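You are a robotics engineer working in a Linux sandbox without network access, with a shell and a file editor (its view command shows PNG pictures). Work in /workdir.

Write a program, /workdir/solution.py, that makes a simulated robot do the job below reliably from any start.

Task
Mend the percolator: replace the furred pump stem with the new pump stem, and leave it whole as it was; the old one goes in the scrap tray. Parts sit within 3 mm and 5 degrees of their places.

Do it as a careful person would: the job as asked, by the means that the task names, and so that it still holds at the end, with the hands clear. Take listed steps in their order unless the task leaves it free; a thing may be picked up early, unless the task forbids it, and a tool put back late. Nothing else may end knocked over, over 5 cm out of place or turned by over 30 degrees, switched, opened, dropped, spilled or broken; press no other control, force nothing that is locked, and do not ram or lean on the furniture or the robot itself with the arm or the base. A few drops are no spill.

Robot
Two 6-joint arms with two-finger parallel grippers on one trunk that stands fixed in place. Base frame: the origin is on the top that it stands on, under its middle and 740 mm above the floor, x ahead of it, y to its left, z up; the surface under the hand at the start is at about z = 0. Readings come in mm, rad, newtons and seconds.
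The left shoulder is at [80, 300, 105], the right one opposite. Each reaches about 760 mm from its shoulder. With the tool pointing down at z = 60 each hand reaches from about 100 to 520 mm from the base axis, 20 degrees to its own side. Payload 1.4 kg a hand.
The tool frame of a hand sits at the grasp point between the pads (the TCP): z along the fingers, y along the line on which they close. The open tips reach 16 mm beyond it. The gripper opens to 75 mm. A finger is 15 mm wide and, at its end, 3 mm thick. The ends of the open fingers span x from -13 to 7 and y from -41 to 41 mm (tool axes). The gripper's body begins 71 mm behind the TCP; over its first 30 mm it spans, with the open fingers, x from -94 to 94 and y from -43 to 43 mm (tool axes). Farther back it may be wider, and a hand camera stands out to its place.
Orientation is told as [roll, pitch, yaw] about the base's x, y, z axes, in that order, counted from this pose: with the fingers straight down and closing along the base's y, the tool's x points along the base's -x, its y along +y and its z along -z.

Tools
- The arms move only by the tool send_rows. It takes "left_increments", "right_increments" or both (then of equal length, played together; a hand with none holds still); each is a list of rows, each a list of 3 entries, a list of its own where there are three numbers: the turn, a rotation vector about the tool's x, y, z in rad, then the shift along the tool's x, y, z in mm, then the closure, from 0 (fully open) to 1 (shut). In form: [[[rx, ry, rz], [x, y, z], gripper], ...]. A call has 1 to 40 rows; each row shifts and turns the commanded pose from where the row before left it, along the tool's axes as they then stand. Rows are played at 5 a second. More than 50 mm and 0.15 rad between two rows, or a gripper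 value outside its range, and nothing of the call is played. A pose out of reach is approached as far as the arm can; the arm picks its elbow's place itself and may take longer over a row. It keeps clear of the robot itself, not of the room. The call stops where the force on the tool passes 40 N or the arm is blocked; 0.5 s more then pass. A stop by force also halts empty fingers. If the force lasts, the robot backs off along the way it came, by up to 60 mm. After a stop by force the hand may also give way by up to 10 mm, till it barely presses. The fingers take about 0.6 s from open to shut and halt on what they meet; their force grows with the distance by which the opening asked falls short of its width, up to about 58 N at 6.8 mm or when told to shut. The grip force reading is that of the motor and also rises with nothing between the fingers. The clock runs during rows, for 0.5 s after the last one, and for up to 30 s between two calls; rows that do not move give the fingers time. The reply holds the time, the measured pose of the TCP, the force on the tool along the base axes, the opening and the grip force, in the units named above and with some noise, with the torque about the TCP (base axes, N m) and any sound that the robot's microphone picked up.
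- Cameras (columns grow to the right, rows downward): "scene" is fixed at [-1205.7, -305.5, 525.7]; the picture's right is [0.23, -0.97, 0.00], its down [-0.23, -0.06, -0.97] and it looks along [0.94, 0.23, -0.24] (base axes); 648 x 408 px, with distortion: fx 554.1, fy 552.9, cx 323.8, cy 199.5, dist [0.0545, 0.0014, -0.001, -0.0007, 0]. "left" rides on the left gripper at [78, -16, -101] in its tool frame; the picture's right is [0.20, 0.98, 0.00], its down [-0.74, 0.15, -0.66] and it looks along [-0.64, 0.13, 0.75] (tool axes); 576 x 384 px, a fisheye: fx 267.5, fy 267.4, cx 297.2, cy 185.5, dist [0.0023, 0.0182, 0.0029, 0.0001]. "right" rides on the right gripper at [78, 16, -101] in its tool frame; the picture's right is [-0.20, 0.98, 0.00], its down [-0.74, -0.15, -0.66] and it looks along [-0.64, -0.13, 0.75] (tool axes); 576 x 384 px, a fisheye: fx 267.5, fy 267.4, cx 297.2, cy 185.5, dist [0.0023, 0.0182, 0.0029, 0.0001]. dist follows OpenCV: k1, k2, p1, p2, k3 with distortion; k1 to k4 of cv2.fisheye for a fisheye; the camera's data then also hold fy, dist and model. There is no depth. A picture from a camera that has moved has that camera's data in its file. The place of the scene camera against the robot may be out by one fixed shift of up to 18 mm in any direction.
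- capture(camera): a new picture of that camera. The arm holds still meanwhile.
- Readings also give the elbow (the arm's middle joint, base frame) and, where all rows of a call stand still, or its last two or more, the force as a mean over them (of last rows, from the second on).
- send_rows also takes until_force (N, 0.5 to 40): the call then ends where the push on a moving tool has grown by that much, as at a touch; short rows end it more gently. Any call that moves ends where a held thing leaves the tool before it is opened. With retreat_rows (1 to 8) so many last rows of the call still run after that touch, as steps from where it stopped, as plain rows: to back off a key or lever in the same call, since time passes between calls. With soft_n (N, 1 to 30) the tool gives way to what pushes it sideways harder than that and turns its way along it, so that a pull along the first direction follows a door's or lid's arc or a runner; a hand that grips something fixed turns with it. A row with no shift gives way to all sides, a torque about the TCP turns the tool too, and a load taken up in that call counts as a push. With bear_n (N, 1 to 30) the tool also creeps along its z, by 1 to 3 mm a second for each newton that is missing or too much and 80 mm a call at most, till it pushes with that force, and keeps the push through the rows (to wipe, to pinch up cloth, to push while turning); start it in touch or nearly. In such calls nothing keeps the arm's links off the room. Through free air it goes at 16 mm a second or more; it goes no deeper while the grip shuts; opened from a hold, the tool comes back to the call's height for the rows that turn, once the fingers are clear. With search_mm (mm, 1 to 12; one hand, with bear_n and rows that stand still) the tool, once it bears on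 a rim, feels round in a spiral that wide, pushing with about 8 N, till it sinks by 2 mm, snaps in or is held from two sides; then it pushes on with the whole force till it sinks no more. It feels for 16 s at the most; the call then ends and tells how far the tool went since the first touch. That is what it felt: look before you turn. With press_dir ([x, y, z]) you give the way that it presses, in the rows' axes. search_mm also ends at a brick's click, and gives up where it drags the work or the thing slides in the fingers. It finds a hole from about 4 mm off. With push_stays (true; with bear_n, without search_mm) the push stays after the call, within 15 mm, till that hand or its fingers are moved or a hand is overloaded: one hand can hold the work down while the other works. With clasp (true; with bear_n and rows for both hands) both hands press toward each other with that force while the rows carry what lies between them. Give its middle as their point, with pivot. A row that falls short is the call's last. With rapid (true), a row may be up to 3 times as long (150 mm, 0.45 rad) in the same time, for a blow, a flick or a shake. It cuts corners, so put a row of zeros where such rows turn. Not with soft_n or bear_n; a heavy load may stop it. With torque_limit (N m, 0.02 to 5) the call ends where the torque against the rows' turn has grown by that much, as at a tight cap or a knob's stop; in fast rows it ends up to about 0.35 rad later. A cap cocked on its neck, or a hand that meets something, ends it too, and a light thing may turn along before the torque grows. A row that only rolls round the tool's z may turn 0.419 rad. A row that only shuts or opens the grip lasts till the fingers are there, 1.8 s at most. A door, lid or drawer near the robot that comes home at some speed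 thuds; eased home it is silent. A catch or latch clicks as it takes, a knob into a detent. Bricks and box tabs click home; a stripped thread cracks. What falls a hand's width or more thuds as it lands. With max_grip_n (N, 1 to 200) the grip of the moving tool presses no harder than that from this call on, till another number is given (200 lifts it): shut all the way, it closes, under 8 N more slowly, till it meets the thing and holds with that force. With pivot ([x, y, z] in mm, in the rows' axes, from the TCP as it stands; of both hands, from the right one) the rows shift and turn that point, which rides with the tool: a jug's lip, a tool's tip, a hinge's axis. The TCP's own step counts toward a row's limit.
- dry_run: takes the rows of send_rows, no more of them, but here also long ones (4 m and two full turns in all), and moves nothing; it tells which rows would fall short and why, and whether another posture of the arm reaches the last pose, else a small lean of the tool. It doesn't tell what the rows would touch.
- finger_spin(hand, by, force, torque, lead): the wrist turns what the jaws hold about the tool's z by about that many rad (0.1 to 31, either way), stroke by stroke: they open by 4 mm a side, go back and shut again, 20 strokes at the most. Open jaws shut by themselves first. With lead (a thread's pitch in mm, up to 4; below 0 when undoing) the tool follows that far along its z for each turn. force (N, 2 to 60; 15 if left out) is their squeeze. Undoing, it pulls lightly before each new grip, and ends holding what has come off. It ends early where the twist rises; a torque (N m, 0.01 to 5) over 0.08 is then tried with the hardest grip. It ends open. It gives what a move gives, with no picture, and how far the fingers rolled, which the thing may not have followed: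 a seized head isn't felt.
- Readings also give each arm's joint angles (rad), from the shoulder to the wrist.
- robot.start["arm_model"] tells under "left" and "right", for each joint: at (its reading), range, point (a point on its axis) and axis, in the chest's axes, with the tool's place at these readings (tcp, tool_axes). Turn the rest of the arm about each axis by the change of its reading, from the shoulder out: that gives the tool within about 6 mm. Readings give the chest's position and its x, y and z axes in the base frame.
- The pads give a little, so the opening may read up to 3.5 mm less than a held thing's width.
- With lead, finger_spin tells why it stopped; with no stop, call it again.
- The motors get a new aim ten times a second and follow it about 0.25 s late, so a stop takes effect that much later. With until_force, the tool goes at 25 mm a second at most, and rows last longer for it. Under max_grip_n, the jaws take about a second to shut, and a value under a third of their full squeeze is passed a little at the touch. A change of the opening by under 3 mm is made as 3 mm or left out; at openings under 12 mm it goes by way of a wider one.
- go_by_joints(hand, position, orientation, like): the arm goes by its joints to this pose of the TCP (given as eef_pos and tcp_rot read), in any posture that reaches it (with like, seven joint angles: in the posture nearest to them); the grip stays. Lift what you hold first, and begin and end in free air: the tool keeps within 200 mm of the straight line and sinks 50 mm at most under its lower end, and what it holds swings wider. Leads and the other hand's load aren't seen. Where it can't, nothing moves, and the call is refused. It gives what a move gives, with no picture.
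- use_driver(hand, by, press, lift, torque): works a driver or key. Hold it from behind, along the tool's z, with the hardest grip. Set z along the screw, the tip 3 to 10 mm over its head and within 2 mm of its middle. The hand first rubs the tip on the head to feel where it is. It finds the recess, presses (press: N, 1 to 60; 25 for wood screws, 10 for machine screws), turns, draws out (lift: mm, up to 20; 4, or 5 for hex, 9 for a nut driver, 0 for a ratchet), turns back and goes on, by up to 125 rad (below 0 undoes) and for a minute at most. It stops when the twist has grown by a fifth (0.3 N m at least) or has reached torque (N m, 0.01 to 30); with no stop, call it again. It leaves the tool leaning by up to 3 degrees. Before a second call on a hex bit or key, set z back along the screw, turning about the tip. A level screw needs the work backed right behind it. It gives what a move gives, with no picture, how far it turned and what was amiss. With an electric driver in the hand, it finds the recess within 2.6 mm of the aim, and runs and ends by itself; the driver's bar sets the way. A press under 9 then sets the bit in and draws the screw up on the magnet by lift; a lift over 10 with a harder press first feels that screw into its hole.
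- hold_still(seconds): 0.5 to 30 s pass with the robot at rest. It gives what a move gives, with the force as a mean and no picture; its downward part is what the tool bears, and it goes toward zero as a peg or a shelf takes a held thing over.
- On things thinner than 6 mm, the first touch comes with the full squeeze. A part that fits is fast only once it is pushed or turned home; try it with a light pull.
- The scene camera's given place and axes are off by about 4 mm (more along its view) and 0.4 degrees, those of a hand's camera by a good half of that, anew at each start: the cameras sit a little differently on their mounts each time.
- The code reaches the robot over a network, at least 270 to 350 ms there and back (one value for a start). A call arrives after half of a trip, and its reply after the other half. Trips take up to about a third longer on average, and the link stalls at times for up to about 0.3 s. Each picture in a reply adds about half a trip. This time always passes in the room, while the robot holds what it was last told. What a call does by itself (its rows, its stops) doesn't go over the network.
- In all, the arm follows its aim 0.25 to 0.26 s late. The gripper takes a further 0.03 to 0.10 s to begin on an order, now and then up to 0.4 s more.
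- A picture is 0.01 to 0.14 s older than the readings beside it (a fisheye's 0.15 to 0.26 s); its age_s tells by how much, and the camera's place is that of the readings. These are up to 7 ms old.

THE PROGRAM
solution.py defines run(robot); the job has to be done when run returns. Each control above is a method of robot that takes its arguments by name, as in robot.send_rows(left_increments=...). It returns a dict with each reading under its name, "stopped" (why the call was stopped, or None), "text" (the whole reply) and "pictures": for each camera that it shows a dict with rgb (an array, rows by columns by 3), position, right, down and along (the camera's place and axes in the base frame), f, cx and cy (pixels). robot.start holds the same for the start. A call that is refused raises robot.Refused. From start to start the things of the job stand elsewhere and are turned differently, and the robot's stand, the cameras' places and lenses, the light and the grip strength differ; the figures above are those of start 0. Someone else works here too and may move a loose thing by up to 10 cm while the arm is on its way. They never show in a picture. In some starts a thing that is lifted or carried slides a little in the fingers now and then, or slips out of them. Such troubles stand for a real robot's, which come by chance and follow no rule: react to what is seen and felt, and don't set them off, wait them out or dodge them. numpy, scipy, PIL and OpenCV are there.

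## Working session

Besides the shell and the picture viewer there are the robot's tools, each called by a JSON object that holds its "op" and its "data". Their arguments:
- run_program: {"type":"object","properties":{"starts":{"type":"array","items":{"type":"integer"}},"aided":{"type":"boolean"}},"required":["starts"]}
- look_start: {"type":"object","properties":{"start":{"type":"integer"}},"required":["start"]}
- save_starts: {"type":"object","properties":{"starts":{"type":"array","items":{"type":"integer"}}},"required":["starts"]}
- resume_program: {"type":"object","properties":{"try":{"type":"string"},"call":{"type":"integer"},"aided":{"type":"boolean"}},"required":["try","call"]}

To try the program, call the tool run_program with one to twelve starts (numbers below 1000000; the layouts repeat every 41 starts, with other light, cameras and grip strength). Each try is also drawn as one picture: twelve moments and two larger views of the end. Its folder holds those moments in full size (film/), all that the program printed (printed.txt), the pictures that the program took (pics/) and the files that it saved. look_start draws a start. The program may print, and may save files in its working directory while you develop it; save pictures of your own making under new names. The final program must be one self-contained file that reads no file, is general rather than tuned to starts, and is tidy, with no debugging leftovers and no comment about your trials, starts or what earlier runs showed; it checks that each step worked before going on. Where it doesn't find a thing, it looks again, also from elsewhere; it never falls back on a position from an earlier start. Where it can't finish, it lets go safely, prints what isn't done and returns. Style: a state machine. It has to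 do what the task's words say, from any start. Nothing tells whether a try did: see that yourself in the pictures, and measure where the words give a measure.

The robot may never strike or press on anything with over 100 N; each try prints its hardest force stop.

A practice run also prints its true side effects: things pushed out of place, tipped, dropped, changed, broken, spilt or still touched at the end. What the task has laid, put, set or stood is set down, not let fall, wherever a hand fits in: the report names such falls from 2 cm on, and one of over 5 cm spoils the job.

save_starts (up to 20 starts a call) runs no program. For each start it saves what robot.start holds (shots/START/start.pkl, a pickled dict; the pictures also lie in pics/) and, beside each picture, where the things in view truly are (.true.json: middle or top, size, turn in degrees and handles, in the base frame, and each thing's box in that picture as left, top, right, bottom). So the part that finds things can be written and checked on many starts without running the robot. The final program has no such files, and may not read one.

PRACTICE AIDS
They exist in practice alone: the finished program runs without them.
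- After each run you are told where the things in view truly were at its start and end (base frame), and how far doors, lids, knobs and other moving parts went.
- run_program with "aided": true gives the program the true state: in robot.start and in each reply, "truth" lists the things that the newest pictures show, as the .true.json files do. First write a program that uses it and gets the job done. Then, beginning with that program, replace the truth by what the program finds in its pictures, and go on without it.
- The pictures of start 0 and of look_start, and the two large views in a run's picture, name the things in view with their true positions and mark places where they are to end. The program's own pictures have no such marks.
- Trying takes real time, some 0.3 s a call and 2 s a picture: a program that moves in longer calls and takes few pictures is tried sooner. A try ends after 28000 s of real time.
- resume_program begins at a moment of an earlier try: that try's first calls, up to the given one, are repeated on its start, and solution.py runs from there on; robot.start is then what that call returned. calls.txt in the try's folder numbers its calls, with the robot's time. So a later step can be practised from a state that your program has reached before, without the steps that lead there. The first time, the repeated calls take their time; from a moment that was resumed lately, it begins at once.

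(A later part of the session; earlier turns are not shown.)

```bash
cd /workdir && cat src/45_search.py src/50_bench.py
```

```text
class Chart:
    """A square grid on the table."""

    def __init__(self, centre, reach, cell):
        self.cell = cell
        x, y = np.meshgrid(centre[0] + span(reach, cell), centre[1] + span(reach, cell), indexing="ij")
        self.points = np.stack([x, y, 0 * x], axis=-1)

    def stencil(self, reach):
        """Offsets of the cells round a cell."""
        return np.meshgrid(span(reach, self.cell), span(reach, self.cell), indexing="ij")

    def peaks(self, score, count, apart):
        """The places with the highest scores, at least so many mm apart."""
        score, places = score.copy(), []
        for _ in range(count):
            places.append(self.points[np.unravel_index(np.argmax(score), score.shape)])
            score[np.linalg.norm(self.points - places[-1], axis=-1) < apart] = -np.inf
        return places


def spread_over(values, stencil):
    """For each cell, the sum of the values round it, weighted by the stencil."""
    return cv2.filter2D(values.astype(np.float32), -1, stencil.astype(np.float32), borderType=cv2.BORDER_CONSTANT)


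def ring_evidence(chart, picture, screens, radius, z):
    """For each cell, how much of a level ring round it shows as an edge, and how much is in view."""
    pixels = picture.project(chart.points + z * UP)
    xx, xy, yy, _ = np.moveaxis(sample(picture.slopes, pixels), -1, 0)
    u, v = np.gradient(pixels, axis=(0, 1))

    def product(a, b):
        return (a[..., 0] * b[..., 0] * xx + a[..., 1] * b[..., 1] * yy
                + (a[..., 0] * b[..., 1] + a[..., 1] * b[..., 0]) * xy)

    uu, uv, vv = product(u, u), product(u, v), product(v, v)
    sharpness = np.abs(u[..., 0] * v[..., 1] - u[..., 1] * v[..., 0]) / chart.cell ** 2
    usable = in_view(chart.points + z * UP, picture, screens) * np.minimum(sharpness / 0.25, 1)
    strength = np.sqrt(xx + yy)
    weight = usable * strength / (strength + 4) / (uu + vv + 1e-6)
    x, y = chart.stencil(radius + 5)
    ring = np.exp(-0.5 * ((np.hypot(x, y) - radius) / 1.5) ** 2)
    ring, angle = ring / ring.sum(), 2 * np.arctan2(y, x)
    edge = spread_over(weight * (uu - vv), ring * np.cos(angle)) + spread_over(weight * 2 * uv, ring * np.sin(angle))
    return cv2.dilate(edge, np.ones((3, 3), np.uint8)), spread_over(usable, ring)


def best_views(shape, pose, pictures, screens, count):
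    """The pictures that show most of a shape's edges, and from nearest."""
    worth = np.array([len(visible_edges(shape, pose, picture, screens)[0]) ** 2 / length(picture.camera.p - pose.p)
                      for picture in pictures])
    return [pictures[i] for i in np.argsort(-worth)[:count] if worth[i] > 0.4 * worth.max()]


def search_standing(shape, heights, centre, reach, pictures, screens=(), taken=()):
    """Seeks a shape that stands at one of the heights within reach of centre, clear of the (shape, pose) taken.

    Returns its pose, the share of its edges that the pictures show, and a worth by which finds compare.
    """
    def free(points):
        gaps = [np.linalg.norm(points[..., :2] - pose.p[:2], axis=-1) - other.radius for other, pose in taken]
        return np.min([np.inf + points[..., 0], *gaps], axis=0) > shape.radius - 15

    chart = Chart(centre, reach, 2.0)
    radius, height = shape.rings[0]
    found = [(upright(at_height(centre, heights[0])), 0.0, 0.0)]
    for z in heights:
        edge, seen = np.sum([ring_evidence(chart, picture, screens, radius, z + height) for picture in pictures], axis=0)
        for place in [centre, *chart.peaks(np.where(free(chart.points), edge / (seen + 0.5), -1), 6, 12)]:
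            guess = upright(at_height(place, z))
            views = best_views(shape, guess, pictures, screens, 3)
            fits = [fit_standing(shape, guess, [picture], screens, height=2.6) for picture in views]
            if fits and free(fits[0][0].p):
                share = np.mean([share for _, share in fits])
                worth = np.mean([likeness(shape, [pose], [picture], screens)[0] for (pose, _), picture in zip(fits, views)])
                found.append((upright(np.median([pose.p for pose, _ in fits], axis=0)), share, share * worth))
    return max(found, key=lambda fit: fit[2])


def lumps(chart, pictures, screens, radius):
    """For each cell, how much more detail the pictures show within radius of it than round about."""
    x, y = chart.stencil(radius + 24)
    inner, outer = np.hypot(x, y) < radius + 2, np.abs(np.hypot(x, y) - radius - 17) < 7
    total, count = np.zeros((2,) + chart.points.shape[:2])
    for picture in pictures:
        points = chart.points + radius * UP
        xx, _, yy, _ = np.moveaxis(sample(picture.slopes, picture.project(points)), -1, 0)
        shown = in_view(points, picture, screens)
        detail = shown * (xx + yy) / (xx + yy + 25)
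        within, around = (spread_over(detail, mask) / (spread_over(shown, mask) + 1) for mask in (inner, outer))
        weight = (spread_over(shown, inner) > 0.7 * inner.sum()) * (250 / np.linalg.norm(points - picture.camera.p, axis=-1)) ** 2
        total, count = total + weight * (within - 1.5 * around), count + weight
    return total / (count + 0.1)


def sighting_error(shape, pose, pictures, screens):
    """How far from pose the pictures show a shape, or None where they don't show it well."""
    views = [picture for picture in best_views(shape, pose, pictures, screens, 5) if length(picture.camera.p - pose.p) < 450]
    fits = [fit_standing(shape, pose, [picture], screens, across=13, height=12) for picture in views]
    errors = [fit.p - pose.p for fit, share in fits if share > 0.62]
    return np.median(errors, axis=0) if errors else None


def find_handle(pot_pose, pictures, angles):
    """The one of these bearings at which the pot's dark handle stands out, and how dark it is there."""
    directions = np.array([heading(angle) for angle in angles])
    points = pot_pose.p + HANDLE[:, :1] * directions[:, None] + HANDLE[:, 1:] * UP
    total, count = np.zeros((2, len(angles)))
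    for picture in pictures:
        shown = in_view(points, picture, [(POT, pot_pose)])
        dark = np.clip((90 - sample(picture.tones, picture.project(points)).max(axis=-1)) / 25, 0, 1)
        total, count = total + np.sum(dark * shown, axis=1), count + shown.sum(axis=1)
    score = total / (count + len(HANDLE) / 2)
    top = score > 0.8 * score.max() - 1e-9
    best = angles[np.argmax(score)]
    off = wrap(angles - best)
    top &= np.abs(off) < 0.25
    return best + np.average(off[top], weights=score[top] + 1e-9), score.max()


def looks_red(points, picture):
    return sample(picture.hues, picture.project(points))[..., 0] > 0.55


def tray_shows(pose, picture, screens):
    """Whether the picture shows the middle of the tray's floor at this pose."""
    points = box_points(pose, (TRAY_SIZE[0] - 60, TRAY_SIZE[1] - 30, TRAY_FLOOR), 5.0)
    shown = in_view(points, picture, screens)
    return shown.mean() > 0.5 and looks_red(points[shown], picture).mean() > 0.85


def find_tray(centre, reach, pictures, screens):
    """The pose of the red tray, and the share of it that looks red."""
    chart = Chart(centre, reach + TRAY_SIZE[0] / 2, 4.0)
    red, seen = np.zeros((2,) + chart.points.shape[:2])
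    for picture in pictures:
        points = chart.points + TRAY_SIZE[2] / 2 * UP
        weight = in_view(points, picture, screens) * (400 / np.linalg.norm(points - picture.camera.p, axis=-1)) ** 3
        red, seen = red + weight * looks_red(points, picture), seen + weight
    votes = (2 * red - seen) / (seen + 0.02)
    x, y = chart.stencil(0.7 * TRAY_SIZE[0])
    found = []
    for angle in np.radians(np.arange(0, 180, 4)):
        along, across = x * np.cos(angle) + y * np.sin(angle), y * np.cos(angle) - x * np.sin(angle)
        outside = np.maximum(np.abs(along) - TRAY_SIZE[0] / 2, np.abs(across) - TRAY_SIZE[1] / 2)
        inside = outside < 0
        score = spread_over(votes, (inside - 1.0 * (outside < 25) * ~inside) / inside.sum())
        best = np.unravel_index(np.argmax(score), score.shape)
        found.append((score[best], Pose(chart.points[best], turn([0, 0, angle])), inside / inside.sum(), best))
    _, pose, inside, best = max(found, key=lambda fit: fit[0])
    return pose, float(spread_over(votes > 0, inside)[best])


def bare_table(chart, pictures, screens):
    """Which cells show the bare table, or lie under one of the screens."""
    points = chart.points.reshape(-1, 3)
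    hues, weights = [], []
    for picture in pictures:
        hues.append(sample(picture.hues, picture.project(points)))
        weights.append(in_view(points, picture, screens) * (400 / np.linalg.norm(points - picture.camera.p, axis=1)) ** 2)
    hues, weights = np.array(hues), np.array(weights)
    like_table = np.zeros(weights.shape, bool)
    for arm in {picture.arm for picture in pictures}:
        own = np.array([picture.arm is arm for picture in pictures])
        table_hue = np.median(hues[own][weights[own] > 1], axis=0)
        like_table[own] = np.linalg.norm(hues[own] - table_hue, axis=-1) < max(0.1, 0.55 * length(table_hue))
    bare = np.sum(like_table * weights, axis=0) > 0.35 * weights.sum(axis=0) + 0.02
    for shape, pose in screens:
        bare |= np.linalg.norm(points - at_height(pose.p, 0), axis=1) < shape.radius + 12
    return bare.reshape(chart.points.shape[:2])


def feature_cloud(pictures, features):
    """Places of the features that are seen from well apart and lie in clusters."""
    view, track, rays = features
    origins = np.array([picture.camera.p for picture in pictures])[view]
    rays = (np.array([picture.camera.R for picture in pictures])[view] @ rays[:, :, None])[:, :, 0]
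    points = triangulate(origins, rays, track)
    views = np.bincount(track)
    error = np.bincount(track, np.linalg.norm(unit(points[track] - origins) - rays, axis=1)) / views
    mean_ray = np.stack([np.bincount(track, rays[:, i]) / views for i in range(3)], axis=1)
    points = points[(error < 0.005) & (np.linalg.norm(mean_ray, axis=1) < np.cos(0.06))]
    return points[cKDTree(points).query_ball_point(points, 45, return_length=True) >= 3]
class Part:
    """A thing of the job, how the fingers take it, and where it was last seen.

    width: the fingers' opening on it; floor: how high over its base their tips come;
    pad: how far beyond the TCP its axis crosses the fingers; seat: how high over its host's base it belongs.
    """

    def __init__(self, name, shape, width=0.0, floor=0.0, pad=0.0, force=0.0, pitch=30.0, seat=0.0):
        self.name, self.shape, self.seat = name, shape, seat
        self.width, self.floor, self.pad, self.force, self.pitch = width, floor, pad, force, pitch
        self.opening = width + 24
        self.surface = surface_points(shape.outline)
        self.host = None
        self.place = None
        self.shifts = 0  # how often it was moved only to have it handier
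        self.astray = False  # on its host, but not in its seat

    @property
    def pose(self):
        return self.place if self.host is None else self.host.pose * upright(self.seat * UP)

    @property
    def hosts(self):
        return [] if self.host is None else [self.host, *self.host.hosts]

    @property
    def root(self):
        return [self, *self.hosts][-1]

    def grasp(self, base, yaw, pitch):
        """The tool's pose on this part where it stands at base."""
        axes = pointing(yaw, pitch)
        lowest = min((axes @ corner)[2] for corner in ([6, 0, 16], [-4, 0, 16]))
        return Pose(base - at_height(axes @ [-1, 0, self.pad], lowest - self.floor), axes)


class Bench:
    """What is known of the things on the table, and the room between them."""

    def __init__(self, arms):
        self.arms = arms
        self.pot = Part("pot", POT)
        self.lid = Part("lid", LID, width=28.8, floor=24, pad=7, force=40, pitch=25, seat=119)
        self.spreader = Part("spreader plate", SPREADER, width=19.8, floor=3.5, pad=6, force=25, seat=111)
        self.basket = Part("basket", BASKET, width=12.6, floor=22, pad=8, force=30, seat=71)
        self.spring = Part("spring", SPRING, width=13.0, floor=2.5, pad=11, force=15, pitch=35, seat=55)
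        self.old, self.new = (Part(name, STEM, width=6.0, floor=106, pad=4, force=35, seat=4)
                              for name in ("furred stem", "new stem"))
        self.parts = [self.pot, self.lid, self.spreader, self.basket, self.spring, self.old, self.new]
        self.lid.host = self.old.host = self.pot
        self.spreader.host = self.basket.host = self.spring.host = self.old
        self.assembly = [(self.spring, self.new), (self.new, self.pot), (self.basket, self.new),
                         (self.spreader, self.new), (self.lid, self.pot)]
        self.handle_bearing = 0.0
        self.tray = None
        self.fixtures = np.concatenate([surface_points(POLE, 10.0)] + [
            box_points(upright(arm.base - [20, 0, 0]), BASE_PLATE) for arm in arms])
        self.chart = Chart([200, 0], 750, 8.0)
        self.free_radius = None

    def other(self, arm):
        return self.arms[self.arms[0] is arm]

    def with_riders(self, part):
        return [other for other in self.parts if other is part or part in other.hosts]

    def known(self, without=()):
        return [part for part in self.parts if part not in without and part.root.place is not None]

    def screens(self, without=()):
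        return [(part.shape, part.pose) for part in self.known(without)]

    def top(self, part, without=()):
        """The height of a part with all that sits on it."""
        return max(rider.pose.p[2] + rider.shape.height for rider in self.with_riders(part) if rider not in without)

    def in_tray(self, part):
        return part.host is None and np.all(np.abs(self.tray.to_local(part.pose.p)[:2]) < np.array(TRAY_SIZE[:2]) / 2 - 25)

    def waiting(self):
        """The parts that have yet to go into their seats, each with its host."""
        return [(part, host) for part, host in self.assembly if part.host is not host or part.astray]

    def undone(self):
        lines = [f"the {part.name} isn't seated on the {host.name}" for part, host in self.waiting()]
        return lines + ["the furred stem isn't in the scrap tray"] * (not self.in_tray(self.old))

    def bar_middles(self, line):
        """Points along the middle of the pot's handle or spout."""
        return self.pot.pose.p + line[:, :1] * heading(self.handle_bearing) + line[:, 1:] * UP

    def bar_points(self, line):
        return (self.bar_middles(line)[:, None] + 7.5 * np.vstack([np.eye(3), -np.eye(3)])).reshape(-1, 3)

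    def points(self, parts, handle=True):
        clouds = [np.zeros((0, 3))] + [part.pose.to_world(part.surface) for part in parts]
        if self.pot in parts:
            clouds += [self.bar_points(SPOUT)] + [self.bar_points(HANDLE)] * handle
        return np.concatenate(clouds)

    def obstacles(self, without=(), handle=True):
        clouds = [self.fixtures, self.points(self.known(without), handle)]
        return np.concatenate(clouds + ([box_points(self.tray, TRAY_SIZE)] if self.tray else []))

    def space(self, arm, width=75.0, near=(), gone=(), held=None, other_pose=None):
        """The room for an arm, whose fingers may touch the parts near; the parts gone are out of the way."""
        other = self.other(arm)
        near = [part for part in near if part not in gone]
        return Space(arm, width, other, other_pose or other.aim, self.obstacles([*near, *gone]), self.points(near), held)

    def map_table(self, pictures, cloud):
        """Notes where the table is bare. Where it isn't, all is taken to be as tall as the feature points near by."""
        bare = bare_table(self.chart, pictures, self.screens())
        bare |= ~ndimage.binary_opening(~bare, np.ones((3, 3)))
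        self.free_radius = ndimage.distance_transform_edt(bare) * self.chart.cell
        known = self.obstacles()
        cloud = cloud[(cloud[:, 2] > 12) & (cloud[:, 2] < 300) & (cKDTree(known).query(cloud)[0] > 25)]
        cells = self.chart.points[::2, ::2][~bare[::2, ::2]]
        clouds = [self.fixtures, cloud]
        for cell in cells[cKDTree(known[:, :2]).query(cells[:, :2])[0] > 35]:
            apart = np.linalg.norm(cloud[:, :2] - cell[:2], axis=1)
            if np.sum(apart < 130) >= 4:
                top = np.percentile(cloud[apart < 220, 2], 95) + 45
                clouds.append(cell + np.arange(top, 0, -22)[:, None] * UP)
        self.fixtures = np.concatenate(clouds)

    def free_spots(self, part, arm):
        """Places on the table in easy reach of the arm, where the part is in the way of nothing."""
        spots = np.array([arm.spot(angle, radius, 0) for angle in range(-60, 91, 8) for radius in (275, 310, 345, 380)])
        cells = np.round((spots - self.chart.points[0, 0]) / self.chart.cell).astype(int)
        room = self.free_radius[cells[:, 0], cells[:, 1]] - 10
        lanes = [other.pose.p + back * unit(arm.base - other.pose.p)
                 for other in self.known([part]) if other.host is None for back in range(0, 171, 10)]
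        room = np.minimum(room, cKDTree(np.array(lanes)[:, :2]).query(spots[:, :2])[0] - 35)
        room = np.minimum(room, cKDTree(self.obstacles(self.with_riders(part))[:, :2]).query(spots[:, :2])[0] - 15)
        return spots[room > part.shape.radius + 20]

    def block(self, spot):
        """Notes that something unseen is in the way at a spot on the table."""
        self.fixtures = np.concatenate([self.fixtures, surface_points([(20, 0), (20, 20)], 10.0) + spot])


def view_poses(space, point, near_pitch, screens):
    """Poses above all things from which the camera of the space's arm shows the point, the best first."""
    arm, poses, costs = space.arm, [], []
    for pitch, z, swing, ahead in itertools.product(range(0, 61, 10), (185, 215, 245), (0, -30, 30, -60, 60), (18, 11, 25)):
        yaw = arm.outward(point) + np.radians(swing)
        eye = pointing(yaw, pitch) @ arm.mount.p
        rise = z + eye[2] - point[2]
        if z > point[2] + 50:
            away = rise * np.tan(np.radians(pitch + ahead))
            poses.append(Pose(at_height(point - away * heading(yaw) - eye, z), pointing(yaw, pitch)))
            costs.append(0.04 * np.hypot(away, rise) + 0.1 * abs(swing) + 0.1 * abs(pitch - near_pitch)
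                         + 1.5 * abs(ahead - 18) + 0.3 * max(point[2] + 75 - z, 0))
    ease = space.ease([[pose] for pose in poses])
    around = point + 25 * np.array([heading(angle) for angle in np.arange(6) * np.pi / 3])
    screened = []
    for i in np.argsort(costs - ease):
        eye = (poses[i] * arm.mount).p
        if ease[i] > 8:
            hidden = max([shape.hides(at.to_local(around), at.to_local(eye)).sum() for shape, at in screens], default=0)
            if hidden < 2:
                yield poses[i]
            else:
                screened.append((hidden, len(screened), poses[i]))
    yield from (pose for _, _, pose in sorted(screened))
```

```bash
cd /workdir && cat src/55_plan.py
```

```text
class Move:
    """An arm's errand: a part goes onto a host, or to a spot on the table or in the tray.

    The hand keeps its pitch; the swings turn it from straight outward where it takes and gives the part.
    """

    def __init__(self, arm, part, pitch, take_swing, give_swing=0.0, host=None, spot=None):
        self.arm, self.part, self.host, self.spot = arm, part, host, spot
        self.pitch, self.take_swing, self.give_swing = pitch, take_swing, give_swing
        self.brace = None  # where the other hand holds the pot meanwhile

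    def grasp(self, base):
        return self.part.grasp(base, self.arm.outward(base) + self.take_swing, self.pitch)

    @property
    def end(self):
        """Where the part's base is to come."""
        return self.spot if self.host is None else self.host.pose.p + self.part.seat * UP


class Planner:
    """Chooses the next move, and how to make it with the most room."""

    PITCHES = np.arange(10, 71, 5)
    SWINGS = np.radians([0, -15, 15, -30, 30, -45, 45, -60, 60])
    LEAST_EASE = 6.0
    HANDY = 12.0

    def __init__(self, bench):
        self.bench = bench

    def lift(self, part, base, host):
        """How far a part at base has to rise to be clear of its host."""
        bench = self.bench
        if host is None:
            return 35.0
        return max(bench.top(host.root, bench.with_riders(part)) + 12 - base[2], 35.0)

    def ways(self, arm, part, base, host):
        """For each pitch, the merit of the best swing of a hand on the part at base, and that swing."""
        bench = self.bench
        near = [] if host is None else bench.with_riders(host.root)
        space = bench.space(arm, part.opening, near, bench.with_riders(part), other_pose=bench.other(arm).rest)
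        lift = self.lift(part, base, host) * UP
        grasps = [part.grasp(base, arm.outward(base) + swing, pitch) for pitch in self.PITCHES for swing in self.SWINGS]
        ease = space.ease([[grasp, grasp.shifted(lift / 2), grasp.shifted(1.1 * lift + 10 * UP)] for grasp in grasps])
        ease = ease.reshape(len(self.PITCHES), -1)
        usable = (ease > self.LEAST_EASE) & (self.PITCHES[:, None] <= (70 if host is None else 50))
        merit = np.where(usable, ease - 8 * np.abs(self.SWINGS), -np.inf)
        return merit.max(axis=1) - 0.15 * np.abs(self.PITCHES - part.pitch), self.SWINGS[merit.argmax(axis=1)]

    def passable(self, move, held):
        """Whether there is a way for the hand with the part in it."""
        bench, arm, part = self.bench, move.arm, move.part
        grasp = move.grasp(part.pose.p)
        start = arm.aim if held else grasp.shifted(self.lift(part, part.pose.p, part.host) * UP)
        end = move.end + self.lift(part, move.end, move.host) * UP
        space = bench.space(arm, part.width, gone=bench.with_riders(part), other_pose=bench.other(arm).rest,
                            held=grasp.to_local(part.pose.p + surface_points(part.shape.outline, 12.0)))
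        return space.route(start, part.grasp(end, arm.outward(end) + move.give_swing, move.pitch)) is not None

    def best(self, moves, held=False):
        """The passable one of the (merit, move) pairs that has the most merit, or None."""
        ranked = sorted(moves, key=lambda entry: -entry[0])
        return next((move for merit, move in ranked if merit > -np.inf and self.passable(move, held)), None)

    def direct(self, part, host=None, spot=None):
        """The best move of a part onto its host or to a spot, or None."""
        base = spot if host is None else host.pose.p + part.seat * UP
        moves = []
        for arm in self.bench.arms:
            (take, take_swing), (give, give_swing) = (self.ways(arm, part, part.pose.p, part.host),
                                                      self.ways(arm, part, base, host))
            i = np.argmax(take + give)
            moves.append((take[i] + give[i], Move(arm, part, self.PITCHES[i], take_swing[i], give_swing[i], host, spot)))
        return self.best(moves)

    def handiness(self, arm, part, spots):
        """How easily the arm works on the part at each of these spots."""
        bench = self.bench
        holds = [(part, 0), (part, 40)] + [(bench.spring, 55), (bench.spring, 170)] * (part.shape is STEM)
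        space = bench.space(arm, 75.0, gone=bench.with_riders(part), other_pose=bench.other(arm).rest)
        return space.ease([[held.grasp(spot + z * UP, arm.outward(spot), held.pitch) for held, z in holds]
                           for spot in spots])

    def to_table(self, part, user, wish, carriers, taken=None):
        """The best move of a part to a spot near wish that is handy for the arm user, or None.

        taken is the move that the part is already held for.
        """
        bench, moves = self.bench, []
        spots = bench.free_spots(part, user)
        if not len(spots):
            return None
        handiness = self.handiness(user, part, spots)
        worth = handiness - 20 * (handiness < self.HANDY) - 0.04 * np.linalg.norm(spots - wish, axis=1)
        for arm in carriers:
            if taken is None:
                take, swings = self.ways(arm, part, part.pose.p, part.host)
            else:
                take, swings = np.where(self.PITCHES == taken.pitch, 0, -np.inf), 0 * self.PITCHES
            space = bench.space(arm, part.opening, gone=bench.with_riders(part), other_pose=bench.other(arm).rest)
            for i in np.argsort(-take)[:min(5, np.isfinite(take).sum())]:
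                grasps = [part.grasp(spot, arm.outward(spot), self.PITCHES[i]) for spot in spots]
                ease = space.ease([[grasp, grasp.shifted(50 * UP)] for grasp in grasps])
                merit = np.where(ease > self.LEAST_EASE, take[i] + ease + worth, -np.inf)
                moves.append((merit.max(), Move(arm, part, self.PITCHES[i], swings[i], spot=spots[merit.argmax()])))
        return self.best(moves, taken is not None)

    def worker(self):
        """The arm that best reaches into the pot."""
        bench = self.bench
        base = bench.pot.pose.p + bench.old.seat * UP
        return max(bench.arms, key=lambda arm: self.ways(arm, bench.old, base, bench.pot)[0].max()
                   - 8 * np.dot(heading(bench.handle_bearing), unit(arm.base - base)))

    def aside(self, part, users, carriers=None, taken=None):
        """A move that puts a part on the table: stems towards the tray, the rest out of the way."""
        for user in users:
            wish = at_height(self.bench.tray.p, 0) if part.shape is STEM else user.spot(-40, 280, 0)
            move = self.to_table(part, user, wish, carriers or self.bench.arms, taken)
            if move is not None:
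                return move
        raise Trouble(f"there is no way to put the {part.name} aside")

    def again(self, move):
        """The move anew with its part in the hand: onto the host if that can still be reached, else aside."""
        merits, swings = self.ways(move.arm, move.part, move.end, move.host)
        same = self.PITCHES == move.pitch
        if merits[same] == -np.inf:
            return self.aside(move.part, [move.arm], [move.arm], move)
        move.give_swing = swings[same][0]
        return move

    def opening(self, users):
        """A move that takes the lid off, and leaves the other hand room on the handle."""
        bench = self.bench
        for arm in users:
            try:
                move = self.aside(bench.lid, users, [arm])
                move.brace = self.handle_grasp(bench.other(arm), move.grasp(bench.lid.pose.p))
                return move
            except Trouble:
                continue
        raise Trouble("there is no room for one hand on the lid and one on the handle")

    def next_move(self):
        """The next move of the job, or None when it is done."""
        bench = self.bench
        worker = self.worker()
        users = [worker, bench.other(worker)]
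        waiting = bench.waiting()
        if waiting and bench.lid.host is bench.pot:
            return self.opening(users)
        for part in (bench.spreader, bench.basket):
            if part.host is bench.old or part.host is bench.new and bench.new.astray:
                return self.aside(part, users)
        if bench.old.host is bench.pot:
            return self.aside(bench.old, users)
        for part, host in waiting:
            if part is bench.spring:
                for stem in (part.root, host.root):
                    if stem.shape is STEM and stem.shifts < 1 and self.handiness(worker, stem, [stem.pose.p]) < self.HANDY:
                        stem.shifts += 1
                        return self.aside(stem, users)
            return self.direct(part, host) or self.aside(part if part.root is bench.pot else part.root, users)
        if not bench.in_tray(bench.old):
            users.sort(key=lambda arm: length(arm.base - bench.tray.p))
            return self.direct(bench.old, spot=at_height(bench.tray.p, TRAY_FLOOR)) or self.aside(bench.old, users)
        return None

    def handle_grasp(self, arm, other_pose):
        """The arm's best pose on the pot's handle, while the other arm is at other_pose."""
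        bench = self.bench
        other = bench.other(arm)
        space = Space(arm, HANDLE_OPENING, other, other_pose, bench.obstacles(handle=False), bench.bar_points(HANDLE))
        grasps, costs = [], []
        middles = bench.bar_middles(HANDLE)
        for middle, pitch, swing in itertools.product(middles[5:9], range(20, 71, 10), range(-90, 91, 15)):
            axes = pointing(bench.handle_bearing + np.pi + np.radians(swing), pitch)
            grasps.append(Pose(middle - 5 * axes[:, 2], axes))
            x, y, z = grasps[-1].to_local(middles).T
            askew = np.abs(y[(z < 22) & (x < 14) & (x > np.minimum(z, 0) - 20)]).max()
            costs.append(0.05 * abs(swing) + 0.05 * abs(pitch - 50) + 0.05 * abs(middle[2] - 80) + 1.5 * askew)
        ease = space.ease([[grasp, grasp.shifted(-45 * grasp.R[:, 2])] for grasp in grasps])
        if ease.max() < 3:
            raise Trouble("there is no room for a hand on the pot's handle")
        return grasps[np.argmax(np.where(ease >= 3, ease - costs, -np.inf))]
```

```bash
cd /workdir && sed -n 1,290p src/60_job.py
```

```text
FOUND = 0.5  # the share of a shape's edges that has to fit a picture
WORK_AREA = (np.array([230.0, 0.0, 0.0]), 420.0)  # middle and reach
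FAR_DROP = 1.8  # mm by which things look lower from afar than from near by
AIM = np.array([2.1, -1.1])  # mm outward and inward of its host's axis at which a held part is aimed
NUDGES = [(0, 0), (-2.2, 0), (2.2, 0), (0, 0), (0, 2.2), (0, -2.2), (-4.4, 0), (4.4, 0)]  # mm outward, sideways


class Job:
    """The state machine: each state is a method that returns the next state."""

    MOST_TROUBLES = 14

    def __init__(self, robot):
        self.robot = robot
        self.arms = [Arm(robot, side) for side in ("left", "right")]
        self.bench = Bench(self.arms)
        self.planner = Planner(self.bench)
        self.pictures, self.clutter = [], {}
        self.move = None
        self.grip = None  # the held part's pose in the tool frame
        self.lost = False  # the part has slipped and is yet to be seen
        self.holder = None  # the arm that is at the pot's handle
        self.target = None  # where the held part's base is to end
        self.threaded = None  # how the spring's stem looked from the hand that took the spring off it
        self.correction = np.zeros(3)
        self.nudges = 0
        self.lid_failures = 0
        self.troubles = 0

    def run(self, state):
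        while state is not None:
            try:
                state = state()
            except (Trouble, self.robot.Refused) as trouble:
                print(f"{state.__name__}: {trouble}")
                self.troubles += 1
                if isinstance(trouble, Slipped) and self.grip is not None:
                    self.lose_part()
                if state == self.give_up:
                    break
                state = self.recover if self.troubles <= self.MOST_TROUBLES + 3 else self.give_up
        undone = self.bench.undone()
        print("Not done: " + "; ".join(undone) if undone else "The percolator is mended.")

    # Moving about

    def carries(self, arm):
        return self.grip is not None and arm is self.move.arm

    def space(self, arm, other_pose=None):
        """The room for an arm and what it holds."""
        if self.grip is not None:
            self.move.part.place = self.move.arm.pose * self.grip
        if not self.carries(arm):
            return self.bench.space(arm, max(arm.width, 75 * (1 - arm.closure)), other_pose=other_pose)
        part = self.move.part
        held = self.grip.to_world(surface_points(part.shape.outline, 12.0))
        return self.bench.space(arm, arm.width, gone=self.bench.with_riders(part), held=held, other_pose=other_pose)

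    def travel(self, arm, goal):
        """Takes an arm, and what it holds, to goal on a clear way."""
        route = self.space(arm).route(arm.aim, goal, self.bench.pot.pose.p if self.carries(arm) else None)
        if route is None:
            raise Trouble(f"the {arm.side} arm has no clear way")
        arm.move(*route, step=30)
        if length(arm.pose.p - goal.p) > 15:
            arm.aim = arm.pose
            raise Trouble(f"the {arm.side} arm didn't get through")
        arm.lag = arm.lag + 0.5 * (arm.aim.p - arm.pose.p)

    def park(self, arm):
        if arm is not self.holder and length(arm.aim.p - arm.rest.p) > 20:
            self.travel(arm, arm.rest)

    def holding_at(self, base):
        """The tool's pose that has the held part upright at base."""
        move = self.move
        axes = pointing(move.arm.outward(base) + move.give_swing, move.pitch)
        axes = turn_between((axes @ self.grip.R)[:, 2], UP) @ axes
        return Pose(base - axes @ self.grip.p, axes)

    def hover(self):
        """How far over its grasp the hand is clear of the part's stack."""
        part = self.move.part
        return max(self.bench.top(part.root) + 12 - part.pose.p[2] - part.floor, 30)

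    def let_go_of_pot(self):
        arm, self.holder = self.holder, None
        arm.grip(HANDLE_OPENING)
        arm.move(self.move.brace.shifted(-45 * self.move.brace.R[:, 2]), step=12)
        self.park(arm)

    # Looking

    def look(self, arm):
        picture = arm.look()
        if self.grip is not None:
            self.move.part.place = self.move.arm.pose * self.grip
        return picture

    def views(self, arm, point, pitch, sought=()):
        """Pictures of the parts sought at a point from one place after another, by this arm and then by the other."""
        for looker in (arm, self.bench.other(arm)):
            if looker is self.holder:
                continue
            self.park(self.bench.other(looker))
            if not self.carries(looker):
                looker.closure = 0.0
            held = self.bench.with_riders(self.move.part) if self.carries(looker) else []
            used = []
            for pose in view_poses(self.space(looker), point, pitch, self.bench.screens([*sought, *held])):
                if len(used) < 3 and all(length(pose.p - place) > 70 for place in used):
                    used.append(pose.p)
                    self.travel(looker, pose)
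                    yield self.look(looker)

    def look_across(self, arm, pose, sideways):
        """Two pictures from either side of a pose and a little behind it; they tell how far off a thing is."""
        level = unit(pose.R[:, 2] * [1, 1, 0])
        space, pictures = self.space(arm), []
        for side in np.array([-1, 1]) * (1 if np.cross(level, pose.p - arm.aim.p)[2] > 0 else -1):
            choices = [pose.shifted(side * share * sideways * np.cross(UP, level) - back * level)
                       for share in (1, 0.7, 0.4, 0) for back in (35, 15, -5)]
            ease = np.minimum(space.ease([[choice] for choice in choices]), 8)
            self.travel(arm, choices[np.argmax(ease)])
            pictures.append(self.look(arm))
        return pictures

    def mark_of(self, part):
        """What shows best where a part is: the lid on a closed pot, else the lowest part of its stack."""
        bench = self.bench
        return bench.lid if part.root is bench.pot and bench.lid.host is bench.pot else part.root

    def follow(self, part, pictures, reach=130):
        """Seeks a part's stack round its last place and notes where it is. Tells whether it was found."""
        bench, root, mark = self.bench, part.root, self.mark_of(part)
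        rise = 0 if mark is root else mark.seat
        floor = TRAY_FLOOR * bench.in_tray(root)
        taken = [(other.shape, other.pose) for other in bench.known([root]) if other.host is None and other.pose.p[2] < 15]
        pose, share, _ = search_standing(mark.shape, [floor + rise], root.place.p, reach, pictures,
                                         bench.screens(bench.with_riders(root)), taken)
        moved = length(pose.p[:2] - root.place.p[:2]) > 15
        if share < FOUND + 0.1 * moved:
            return False
        root.place = upright(pose.p - rise * UP)
        if moved and root is bench.pot:
            self.follow_handle(pictures, 60)
        return True

    def follow_handle(self, pictures, degrees):
        bench = self.bench
        found, dark = find_handle(bench.pot.place, pictures, bench.handle_bearing + np.radians(span(degrees, 1)))
        if dark > 0.5:
            bench.handle_bearing = found

    def find(self, arm, part):
        """Looks for a part's stack until a picture shows it. Returns that picture."""
        mark, pictures = self.mark_of(part), []
        for picture in self.views(arm, mark.pose.p + mark.shape.rings[0, 1] * UP, part.pitch, self.bench.with_riders(part.root)):
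            if self.follow(part, [picture]):
                return picture
            pictures.append(picture)
        if pictures and self.follow(part, pictures, 300):
            return best_views(mark.shape, mark.pose, pictures, (), 1)[0]
        raise Trouble(f"the {part.name} isn't to be seen")

    def find_tray(self, arm):
        """Sees that the tray is in its place, or else where it is now. Tells whether it was in its place."""
        bench, pictures = self.bench, []
        for picture in self.views(arm, bench.tray.p, 30):
            if tray_shows(bench.tray, picture, bench.screens()):
                return True
            pictures.append(picture)
            pose, red = find_tray(bench.tray.p, 130, pictures, bench.screens())
            if len(pictures) > 1 and red > 0.8:
                bench.tray = pose
                return False
        raise Trouble("the tray isn't to be seen")

    def measure(self, part, pictures):
        """Fits a part that is about where it was thought to be; a thin one gets its height from its host."""
        screens = self.bench.screens([part])
        lean = 0.02 if len(pictures) > 1 else 0.003
        if part.host is not None and part.shape.radius < 40:
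            guess = self.measure(part.host, pictures) * upright(part.seat * UP)
            if part.shape is SPRING:
                return guess
            pose, share = fit_standing(part.shape, guess, pictures, screens, 3, 0, lean)
            return pose if share > FOUND else guess
        pose, share = fit_standing(part.shape, part.pose, pictures, screens, lean=lean)
        if share < FOUND + 0.1 and self.follow(part, pictures, 30):
            pose, share = fit_standing(part.shape, part.pose, pictures, screens, lean=lean)
        if share < FOUND:
            raise Moved(f"the {part.name} isn't where it was")
        if part.host is None:
            part.place = upright(pose.p)
        return pose

    def check_grip(self, picture):
        """Notes how the held part sits in the fingers."""
        arm, part = self.move.arm, self.move.part
        if arm.width < part.width - 4:
            raise Slipped(f"the {part.name} isn't in the hand")
        if part.shape is not SPRING:
            pose, share = fit_held(part.shape, picture.tool * self.grip, picture, picture.tool.to_world([0, 0, part.pad]))
            if share > FOUND:
                self.grip = picture.tool.inverse() * pose
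        part.place = picture.tool * self.grip

    def off_stem(self, stem):
        """How far the held spring looks to be from a stem's collar, outward and sideways."""
        picture = self.look(self.move.arm)
        pose, _ = fit_standing(STEM, stem.pose, [picture], (), 10, 5, 0.03)
        apart = (picture.tool * self.grip).p - pose.to_world(self.move.part.seat * UP)
        return at_height(turn([0, 0, -bearing(picture.tool.R[:, 2])]) @ apart, 0)

    def lose_part(self):
        """Notes where a part that slipped will have landed: back on its old host, on its new one or on the table."""
        move = self.move
        part, base = move.part, (move.arm.pose * self.grip).p
        self.grip, self.lost = None, True
        part.place = upright(at_height(base, 0))
        if part.host is None and move.host is not None and length((base - move.host.pose.p)[:2]) < 12:
            part.host, part.astray = move.host, part is self.bench.lid

    # States

    def survey(self):
        """Each arm looks round from above, which also shows how its joints differ from their readings."""
        for arm in self.arms:
            arm.move(Pose(at_height(arm.pose.p - [25, 0, 0], 165), pointing(0, 15)), arm.posed(*SURVEY_VIEWS[0]))
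            pictures = []
            for _ in range(2):
                for view in SURVEY_VIEWS:
                    arm.move(arm.posed(*np.add(view, (8, 0, 15, 5, 0, 0) if len(pictures) >= len(SURVEY_VIEWS) else 0)), step=35)
                    pictures.append(arm.look())
                features = track_features(pictures)
                arm.mount, error = calibrate(arm.chain, arm.read_mount, pictures, features)
                if error < SOUND_ERROR:
                    break
            for picture in pictures:
                arm.locate(picture)
            self.pictures += pictures
            self.clutter[arm] = feature_cloud(pictures, features) - arm.chain.shift
            arm.aim = arm.pose
            arm.move(*[arm.posed(angle, 220, 220, 22) for angle in (20, -10, -35)], arm.rest, step=35)
        return self.level

    def level(self):
        """Lets the arms agree with each other, and with the heights at which the lid and the new stem stand."""
        own = [[picture for picture in self.pictures if picture.arm is arm] for arm in self.arms]
        errors, screens = [], []
        for shape, z in ((LID, self.bench.lid.seat), (STEM, 0)):
            pose, share, _ = max((search_standing(shape, [z, z - 8, z + 8], *WORK_AREA, pictures, screens, screens)
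                                  for pictures in own), key=lambda find: find[2])
            if share > FOUND:
                errors.append([sighting_error(shape, upright(at_height(pose.p, z)), pictures, screens) for pictures in own])
                screens = [(POT, upright(at_height(pose.p, 0)))]
        apart = [left - right for left, right in errors if left is not None and right is not None]
        for i, arm in enumerate(self.arms):
            heights = [pair[i][2] for pair in errors if pair[i] is not None]
            arm.chain.shift = arm.chain.shift + at_height((i - 0.5) * np.mean(apart or [np.zeros(3)], axis=0),
                                                          -np.mean(heights or [0]) - FAR_DROP)
            arm.aim = arm.pose
            for picture in own[i]:
                arm.locate(picture)
        return self.locate

    def locate(self):
        """Finds the pot, the new stem and the tray in the pictures so far."""
        bench, pictures = self.bench, self.pictures
        pose, share, _ = search_standing(LID, [bench.lid.seat], *WORK_AREA, pictures)
        if share < FOUND:
            return self.look_round
        bench.pot.place = upright(at_height(pose.p, 0))
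        bench.handle_bearing, dark = find_handle(bench.pot.place, pictures, np.radians(np.arange(0, 360, 2)))
        screens = bench.screens([bench.new])
        pose, share, _ = search_standing(STEM, [0], *WORK_AREA, pictures, screens, [(POT, bench.pot.place)])
        tray, red = find_tray(*WORK_AREA, pictures, screens)
        if share < FOUND or dark < 0.4 or red < 0.7:
            return self.look_round
        bench.new.place, bench.tray = upright(at_height(pose.p, 0)), tray
        bench.map_table(pictures, np.concatenate([cloud + arm.chain.shift for arm, cloud in self.clutter.items()]))
        return self.choose

    def look_round(self):
        """Takes more pictures, from other places than before."""
        self.troubles += 4
        if self.troubles > self.MOST_TROUBLES:
            raise Trouble("the pot, the new stem or the tray isn't to be seen")
```

```bash
cd /workdir && sed -n 290,540p src/60_job.py; cat devjob.py
```

```text
            raise Trouble("the pot, the new stem or the tray isn't to be seen")
        self.pictures = self.pictures if self.troubles <= 4 else []
        for arm in self.arms:
            angles = np.arange(-25, 90, 25) + self.troubles
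            for angle in angles:
                arm.move(arm.posed(angle, 160 + 4 * self.troubles, 200, 12 + self.troubles / 2), step=35)
                self.pictures.append(arm.look())
            arm.move(*[arm.posed(angle, 200, 215, 20) for angle in angles[::-1]], arm.rest, step=35)
        return self.level

    def choose(self):
        self.move = self.planner.next_move() if self.troubles <= self.MOST_TROUBLES else None
        if self.move is None:
            return self.finish
        return self.approach if self.move.brace is None else self.reach_handle

    def reach_handle(self):
        """The other hand goes to the pot's handle, since the lid is a push fit."""
        bench, move = self.bench, self.move
        arm, before = bench.other(move.arm), bench.pot.place.p
        picture = self.find(arm, bench.lid)
        if length(bench.pot.place.p - before) > 15:
            return self.choose
        self.follow_handle([picture], 16)
        move.brace = self.planner.handle_grasp(arm, move.grasp(bench.lid.pose.p))
        self.park(move.arm)
        arm.closure = 1 - HANDLE_OPENING / 75
        self.travel(arm, move.brace.shifted(-45 * move.brace.R[:, 2]))
        self.holder = arm
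        return self.take_handle

    def take_handle(self):
        bench, move, arm = self.bench, self.move, self.holder
        before = bench.pot.place.p
        self.find(move.arm, bench.lid)
        if length(bench.pot.place.p - before) > 18:
            raise Moved("the pot isn't where it was")
        if arm.feel(move.brace, 6, 8) > 10:
            raise Trouble("the hand met something at the handle")
        arm.settle(arm.aim, 1.5)
        arm.grip(0, 30)
        if not 10 < arm.width < 26:
            raise Trouble("the hand missed the handle")
        return self.grasp

    def approach(self):
        """Sees that the part is still in its place."""
        part = self.move.part
        before = part.pose.p
        self.find(self.move.arm, part)
        return self.choose if length(part.pose.p - before) > 25 else self.grasp

    def grasp(self):
        move = self.move
        arm, part = move.arm, move.part
        self.park(self.bench.other(arm))
        arm.closure = 0.0
        over = move.grasp(part.pose.p).shifted(self.hover() * UP)
        if part.shape is SPRING:
            pose = self.measure(part, self.look_across(arm, over.shifted(10 * UP), 50))
        else:
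            self.travel(arm, over)
            pose = self.measure(part, [arm.look()])
        grasp = move.grasp(pose.p)
        arm.closure = 1 - part.opening / 75
        arm.settle(grasp.shifted(self.hover() * UP), 1.5)
        if arm.feel(grasp, 5, 6) > 3:
            raise Trouble(f"the hand met something at the {part.name}")
        arm.settle(arm.aim, 0.8)
        arm.grip(0, part.force)
        if abs(arm.width - part.width) > 3:
            raise Trouble(f"the fingers closed to {arm.width:.0f} mm on the {part.name}")
        self.grip = arm.pose.inverse() * upright(pose.p)
        self.grip.p[1] = 0
        if part.shape is SPRING and part.host is not None:
            self.threaded = self.off_stem(part.host)
        return self.lift

    def lift(self):
        bench, arm, part = self.bench, self.move.arm, self.move.part
        start, rise = arm.aim, self.planner.lift(part, part.pose.p, part.host)
        if arm.feel(start.shifted(rise * UP), 25 if part is bench.lid else 8, 6) > 5:
            arm.feel(start, 5, 4)
            self.grip = None
            raise Trouble(f"the {part.name} doesn't come off")
        part.host, part.astray = None, False
        self.check_grip(arm.look())
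        if self.holder is not None:
            self.let_go_of_pot()
        self.nudges, self.correction = 0, np.zeros(3)
        return self.set_down if self.move.host is None else self.align

    def set_down(self):
        bench, move = self.bench, self.move
        arm = move.arm
        if move.spot[2] > 0 and not self.find_tray(arm):
            move.spot = at_height(bench.tray.p, TRAY_FLOOR)
        self.park(bench.other(arm))
        self.travel(arm, self.holding_at(move.spot + 45 * UP))
        self.check_grip(arm.look())
        arm.move(self.holding_at(move.spot + 16 * UP), step=12)
        short = arm.feel(self.holding_at(move.spot - 22 * UP), 4, 3, slack=30)
        if short >= 30:
            self.check_grip(arm.look())
        if not short or (arm.pose * self.grip).p[2] > move.spot[2] + 10:
            bench.block(move.spot)
            raise Trouble(f"the {move.part.name} didn't meet the table")
        return self.release

    def align(self):
        """Holds the part over its host, and measures both in the same pictures."""
        bench, move = self.bench, self.move
        arm, part, host = move.arm, move.part, move.host
        top = bench.top(host.root)
        self.park(bench.other(arm))
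        over = self.holding_at(at_height(host.pose.p, top + (15 if part.shape is STEM else 27)))
        pictures = self.look_across(arm, over, part.shape.radius + 43)
        self.check_grip(pictures[-1])
        try:
            pose = self.measure(host, pictures)
        except Moved:
            return self.find_host
        if host.shape is STEM:
            self.target = pose.to_world(STEM.height * UP) + (part.seat - STEM.height) * UP
        else:
            self.target = at_height(pose.to_world(POT.height * UP), pose.p[2] + part.seat)
        return self.seat

    def find_host(self):
        """The host has been moved: looks for it, and plans the rest of the move anew."""
        move = self.move
        self.troubles += 1
        if self.troubles > self.MOST_TROUBLES:
            raise Trouble(f"the {move.host.name} can't be made out")
        self.find(self.bench.other(move.arm), move.host)
        self.move = self.planner.again(move)
        return self.set_down if self.move.host is None else self.align

    def seat(self):
        """Lowers the part by feel; where it is blocked, it is lifted for another try."""
        bench, move = self.bench, self.move
        arm, part = move.arm, move.part
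        yaw = arm.outward(self.target) + move.give_swing
        target = self.target + turn([0, 0, yaw]) @ (self.correction + [*((AIM + NUDGES[self.nudges]) * [1, arm.inward]), 0])
        clear = bench.top(move.host.root) - move.host.pose.p[2] - part.seat + 14
        entry = 12 if part.shape is STEM else clear - 9
        arm.settle(self.holding_at(target + clear * UP), 1.0, step=10)
        arm.heard = ""
        if not arm.feel(self.holding_at(target + entry * UP), 5, 8 if part.shape is STEM else 4):
            arm.settle(arm.aim, 0.5)
            arm.feel(self.holding_at(target - 8 * UP), 3, 2, slack=12)
        if 5.5 <= (arm.pose * self.grip).p[2] - target[2] < 22:
            self.check_grip(arm.look())
        short = (arm.pose * self.grip).p[2] - target[2]
        if part is bench.lid and (short < 7 or "snap" in arm.heard):
            return self.press_lid
        if part is bench.spring and short < SPRING.height:
            miss = self.off_stem(move.host) - self.threaded
            if length(miss) < 7:
                return self.release
            self.correction = self.correction - 5 * unit(miss)
        elif -6.5 < short < 5.5:
            return self.release
        self.nudges += 1
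        arm.move(arm.aim.shifted((clear - short) * UP), step=6)
        if self.nudges == len(NUDGES):
            raise Trouble(f"the {part.name} doesn't go on")
        return self.align

    def press_lid(self):
        """Pushes the lid till it is heard to snap home. If it fails twice, the stem under it is seated anew."""
        arm = self.move.arm
        touch = arm.pose
        for force in (22, 31):
            if "snap" not in arm.heard:
                arm.feel(touch.shifted(-0.8 * force * UP), force, 2, slack=30)
        if "snap" not in arm.heard:
            self.troubles += 2
            self.lid_failures += 1
            self.bench.lid.astray = True
            self.bench.new.astray = self.lid_failures % 2 == 0
        arm.move(arm.pose.shifted(1.5 * UP), step=8)
        return self.release

    def release(self):
        move = self.move
        arm, part = move.arm, move.part
        part.place, part.host = upright((arm.pose * self.grip).p), move.host
        self.grip = None
        arm.grip(part.opening)
        if part.shape is SPRING and part.host is not None:
            arm.grip(0, part.force)
            if arm.width < part.width - 3:
                part.host, part.place = None, upright(at_height(part.place.p, 0))
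            arm.grip(part.opening)
        arm.move(arm.aim.shifted(self.hover() * UP), step=10)
        return self.check

    def check(self):
        """Sees that the part is where it was put."""
        arm, part = self.move.arm, self.move.part
        self.lost = False
        picture = self.find(arm, part)
        if part.host is not None and part.shape is not SPRING:
            pose, share = fit_standing(part.shape, part.pose, [picture], self.bench.screens([part]), 4, 4, 0.05)
            if share < 0.3 or length(pose.p - part.pose.p) > 8:
                part.astray = True
                raise Trouble(f"the {part.name} isn't in its seat")
        return self.choose

    def recover(self):
        """Gets the hands clear; a part that is still held is put aside."""
        move = self.move
        if move is None:
            return self.choose if self.bench.tray else self.locate
        arm = move.arm
        if self.grip is None and arm.closure > 1 - move.part.opening / 75:
            arm.grip(move.part.opening)
        if self.holder is not None:
            self.let_go_of_pot()
        if arm.aim.p[2] < 170:
            arm.feel(Pose(at_height(arm.aim.p, 175), arm.aim.R), 10, 10)
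        if self.grip is None:
            return self.check if self.lost else self.choose
        self.move = self.planner.aside(move.part, [arm], [arm], move)
        return self.set_down

    def give_up(self):
        """Lowers what is held till it rests, lets go and lifts the hands."""
        for arm in self.arms:
            if self.carries(arm):
                arm.feel(arm.pose.shifted(-((arm.pose * self.grip).p[2] + 10) * UP), 4, 5)
            if self.carries(arm) or arm is self.holder:
                arm.grip(arm.width + 24)
            if arm.pose.p[2] < 170:
                arm.feel(Pose(at_height(arm.pose.p, 175), arm.aim.R), 10, 10)
        return None

    def finish(self):
        for arm in self.arms:
            self.park(arm)
        return None


def run(robot):
    job = Job(robot)
    job.run(job.survey)
"""dev only: runs the Job with logs, picture dumps and checkpoints. conf.json: {"ck":path,"stop":n}"""
import harness,core,functools,sys,traceback
from harness import *
KEY={'pot':'percolator pot','lid':'percolator lid','spreader plate':'spreader','basket':'grounds','spring':'spring','furred stem':'furred','new stem':'new pump'}
W=None;J=None
def true_base(name):
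    try: t=W.truth(KEY[name])
    except IndexError: return None
    p=np.array([*t['centre'][:2],t['foot_top_z'][0]],float)
    if name=='pot': p-=6*heading(np.radians(t['yaw']))
    return p
def nearest(shape,pose):
    c=[(n,true_base(n)) for n in KEY if {'pot':POT,'lid':LID,'spreader plate':SPREADER,'basket':BASKET,'spring':SPRING}.get(n,STEM) is shape]
    c=[(n,p) for n,p in c if p is not None]
    if not c: return '?',''
    n,p=min(c,key=lambda e:length(e[1]-pose.p)); return n,f"err {pose.p-p} tilt {W.truth(KEY[n])['tilt']}"
SH={id(v):k for k,v in vars(core).items() if isinstance(v,Shape)}
depth=[0]
def spy(name):
    f=getattr(core,name)
    def g(shape,*a,**k):
        depth[0]+=1
        try: r=f(shape,*a,**k)
        finally: depth[0]-=1
        if not depth[0]:
            n,e=nearest(shape,r[0]); W.log(f'   {name[:8]} {SH[id(shape)]} {r[0].p} lean {np.degrees(r[0].R[:2,2])} q {r[1]:.2f} {e}')
            with open('fits.pkl','ab') as o: pickle.dump((W.last,name,SH[id(shape)],r[0],r[1]),o)
        return r
    setattr(core,name,g)
for n in('fit_standing','fit_held','search_standing'): spy(n)
_fh=core.find_handle
_cal=core.calibrate
def cal(chain,m,P,F):
    r=_cal(chain,m,P,F); W.log('   cal',len(F[0]),'%.2f'%r[1],np.degrees(chain.offsets),chain.shift); return r
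core.calibrate=cal
def fh(*a):
    r=_fh(*a)
    try: W.log(f"   handle {np.degrees(r[0]):.1f} dark {r[1]:.2f} err {np.degrees(wrap(r[0]-np.radians(W.truth('percolator pot')['yaw']))):.1f}")
    except IndexError: pass
    return r
core.find_handle=fh
_look=Arm.look
def look(a):
    p=_look(a); W.last=W.n
    if J.pictures or a.chain.offsets.any(): dump(p,str(W.n))
    return p
Arm.look=look
_play=Arm.play
def play(a,*x,**k):
    try: return _play(a,*x,**k)
    finally:
        e=np.degrees(a.command.angle_to(a.read_pose))
        if e>1.3 or length(a.lag)>6: W.log(f'   ?? command off {e:.1f} deg, lag {a.lag}')
Arm.play=play
_feel=Arm.feel
def feel(a,*x,**k):
    r=_feel(a,*x,**k)
    if r: W.log(f'   feel short {r:.1f}')
    return r
Arm.feel=feel
_off=Job.off_stem
def off(J,stem):
    r=_off(J,stem); W.log('   OFF',stem.name,r); return r
Job.off_stem=off
class W0:
    def __init__(s,W): s.start=pickle.load(open('/workdir/shots/0/start.pkl','rb'))
def boot(robot,ck):
    global W,J
    W,(J,state)=restore(robot,'/workdir/'+ck)
    fresh=Bench(J.arms)
    for k,v in Job(W0(W)).__dict__.items(): J.__dict__.setdefault(k,v)
    for p,f in zip(J.bench.parts,fresh.parts): p.__dict__.update({k:v for k,v in f.__dict__.items() if k not in('host','place','shifts','lying','astray','fallen') or k not in p.__dict__})
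    return W,J,state
def run(robot):
    global W,J
    conf=json.load(open('/workdir/conf.json'))
    if conf.get('ck'):
        W,J,state=boot(robot,conf['ck'])
        state=conf.get('state',state)
    else: W=Wrap(robot); J=Job(W); state='survey'
    count=[0]
    for name in STATES:
        def wrapped(self,f=getattr(Job,name),name=name):
            m=self.move
            if name=='locate' and not os.path.exists('p/sl0.pkl'):
                for a in self.arms:
                    for i,p in enumerate([p for p in self.pictures if p.arm is a][:10]): dump(p,f's{a.side[0]}{i}')
                P=self.pictures; self.pictures=[]; save(W,(self,name),f'{W.n}'); self.pictures=P
                if conf.get('stop',99)<0: return None
            if name in('choose','align','recover'):
                if name=='choose':
                    self.pictures=[]; count[0]+=1
                save(W,(self,name),f'{W.n}'); W.pt()
                if count[0]>conf.get('stop',99): return None
            W.log(f'== {name} call {W.n}',*([m.arm.side,m.part.name,'->',m.host.name if m.host else m.spot,'pitch',m.pitch,'swings',np.degrees([m.take_swing,m.give_swing])] if m and name in('approach','reach_handle') else []))
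            if name=='seat':
                held=(m.arm.pose*self.grip).p; th=true_base(m.part.name); tt=true_base(m.host.name)
                if th is not None and tt is not None:
                    d=(held-th)-(self.target-tt); d=turn([0,0,-(m.arm.outward(self.target)+m.give_swing)])@d
                    W.log(f'   REL {m.part.name.split()[0]} out {d[0]:.1f} side {d[1]:.1f} pitch {m.pitch} nudge {self.nudges}')
            try: return f(self)
            except Exception as e: W.log('!! ',name,repr(e)); raise
        wrapped.__name__=name; setattr(Job,name,wrapped)
    try: J.run(getattr(J,state))
    except SystemExit: pass
    W.pt()
    if 'truth' in robot.start and conf.get('final',1):
        W.log('END',W.n,W.t)
STATES=[n for n in 'survey level locate look_round choose reach_handle take_handle approach grasp lift set_down align find_host seek seat press_lid release check recover give_up finish'.split() if hasattr(Job,n)]
```

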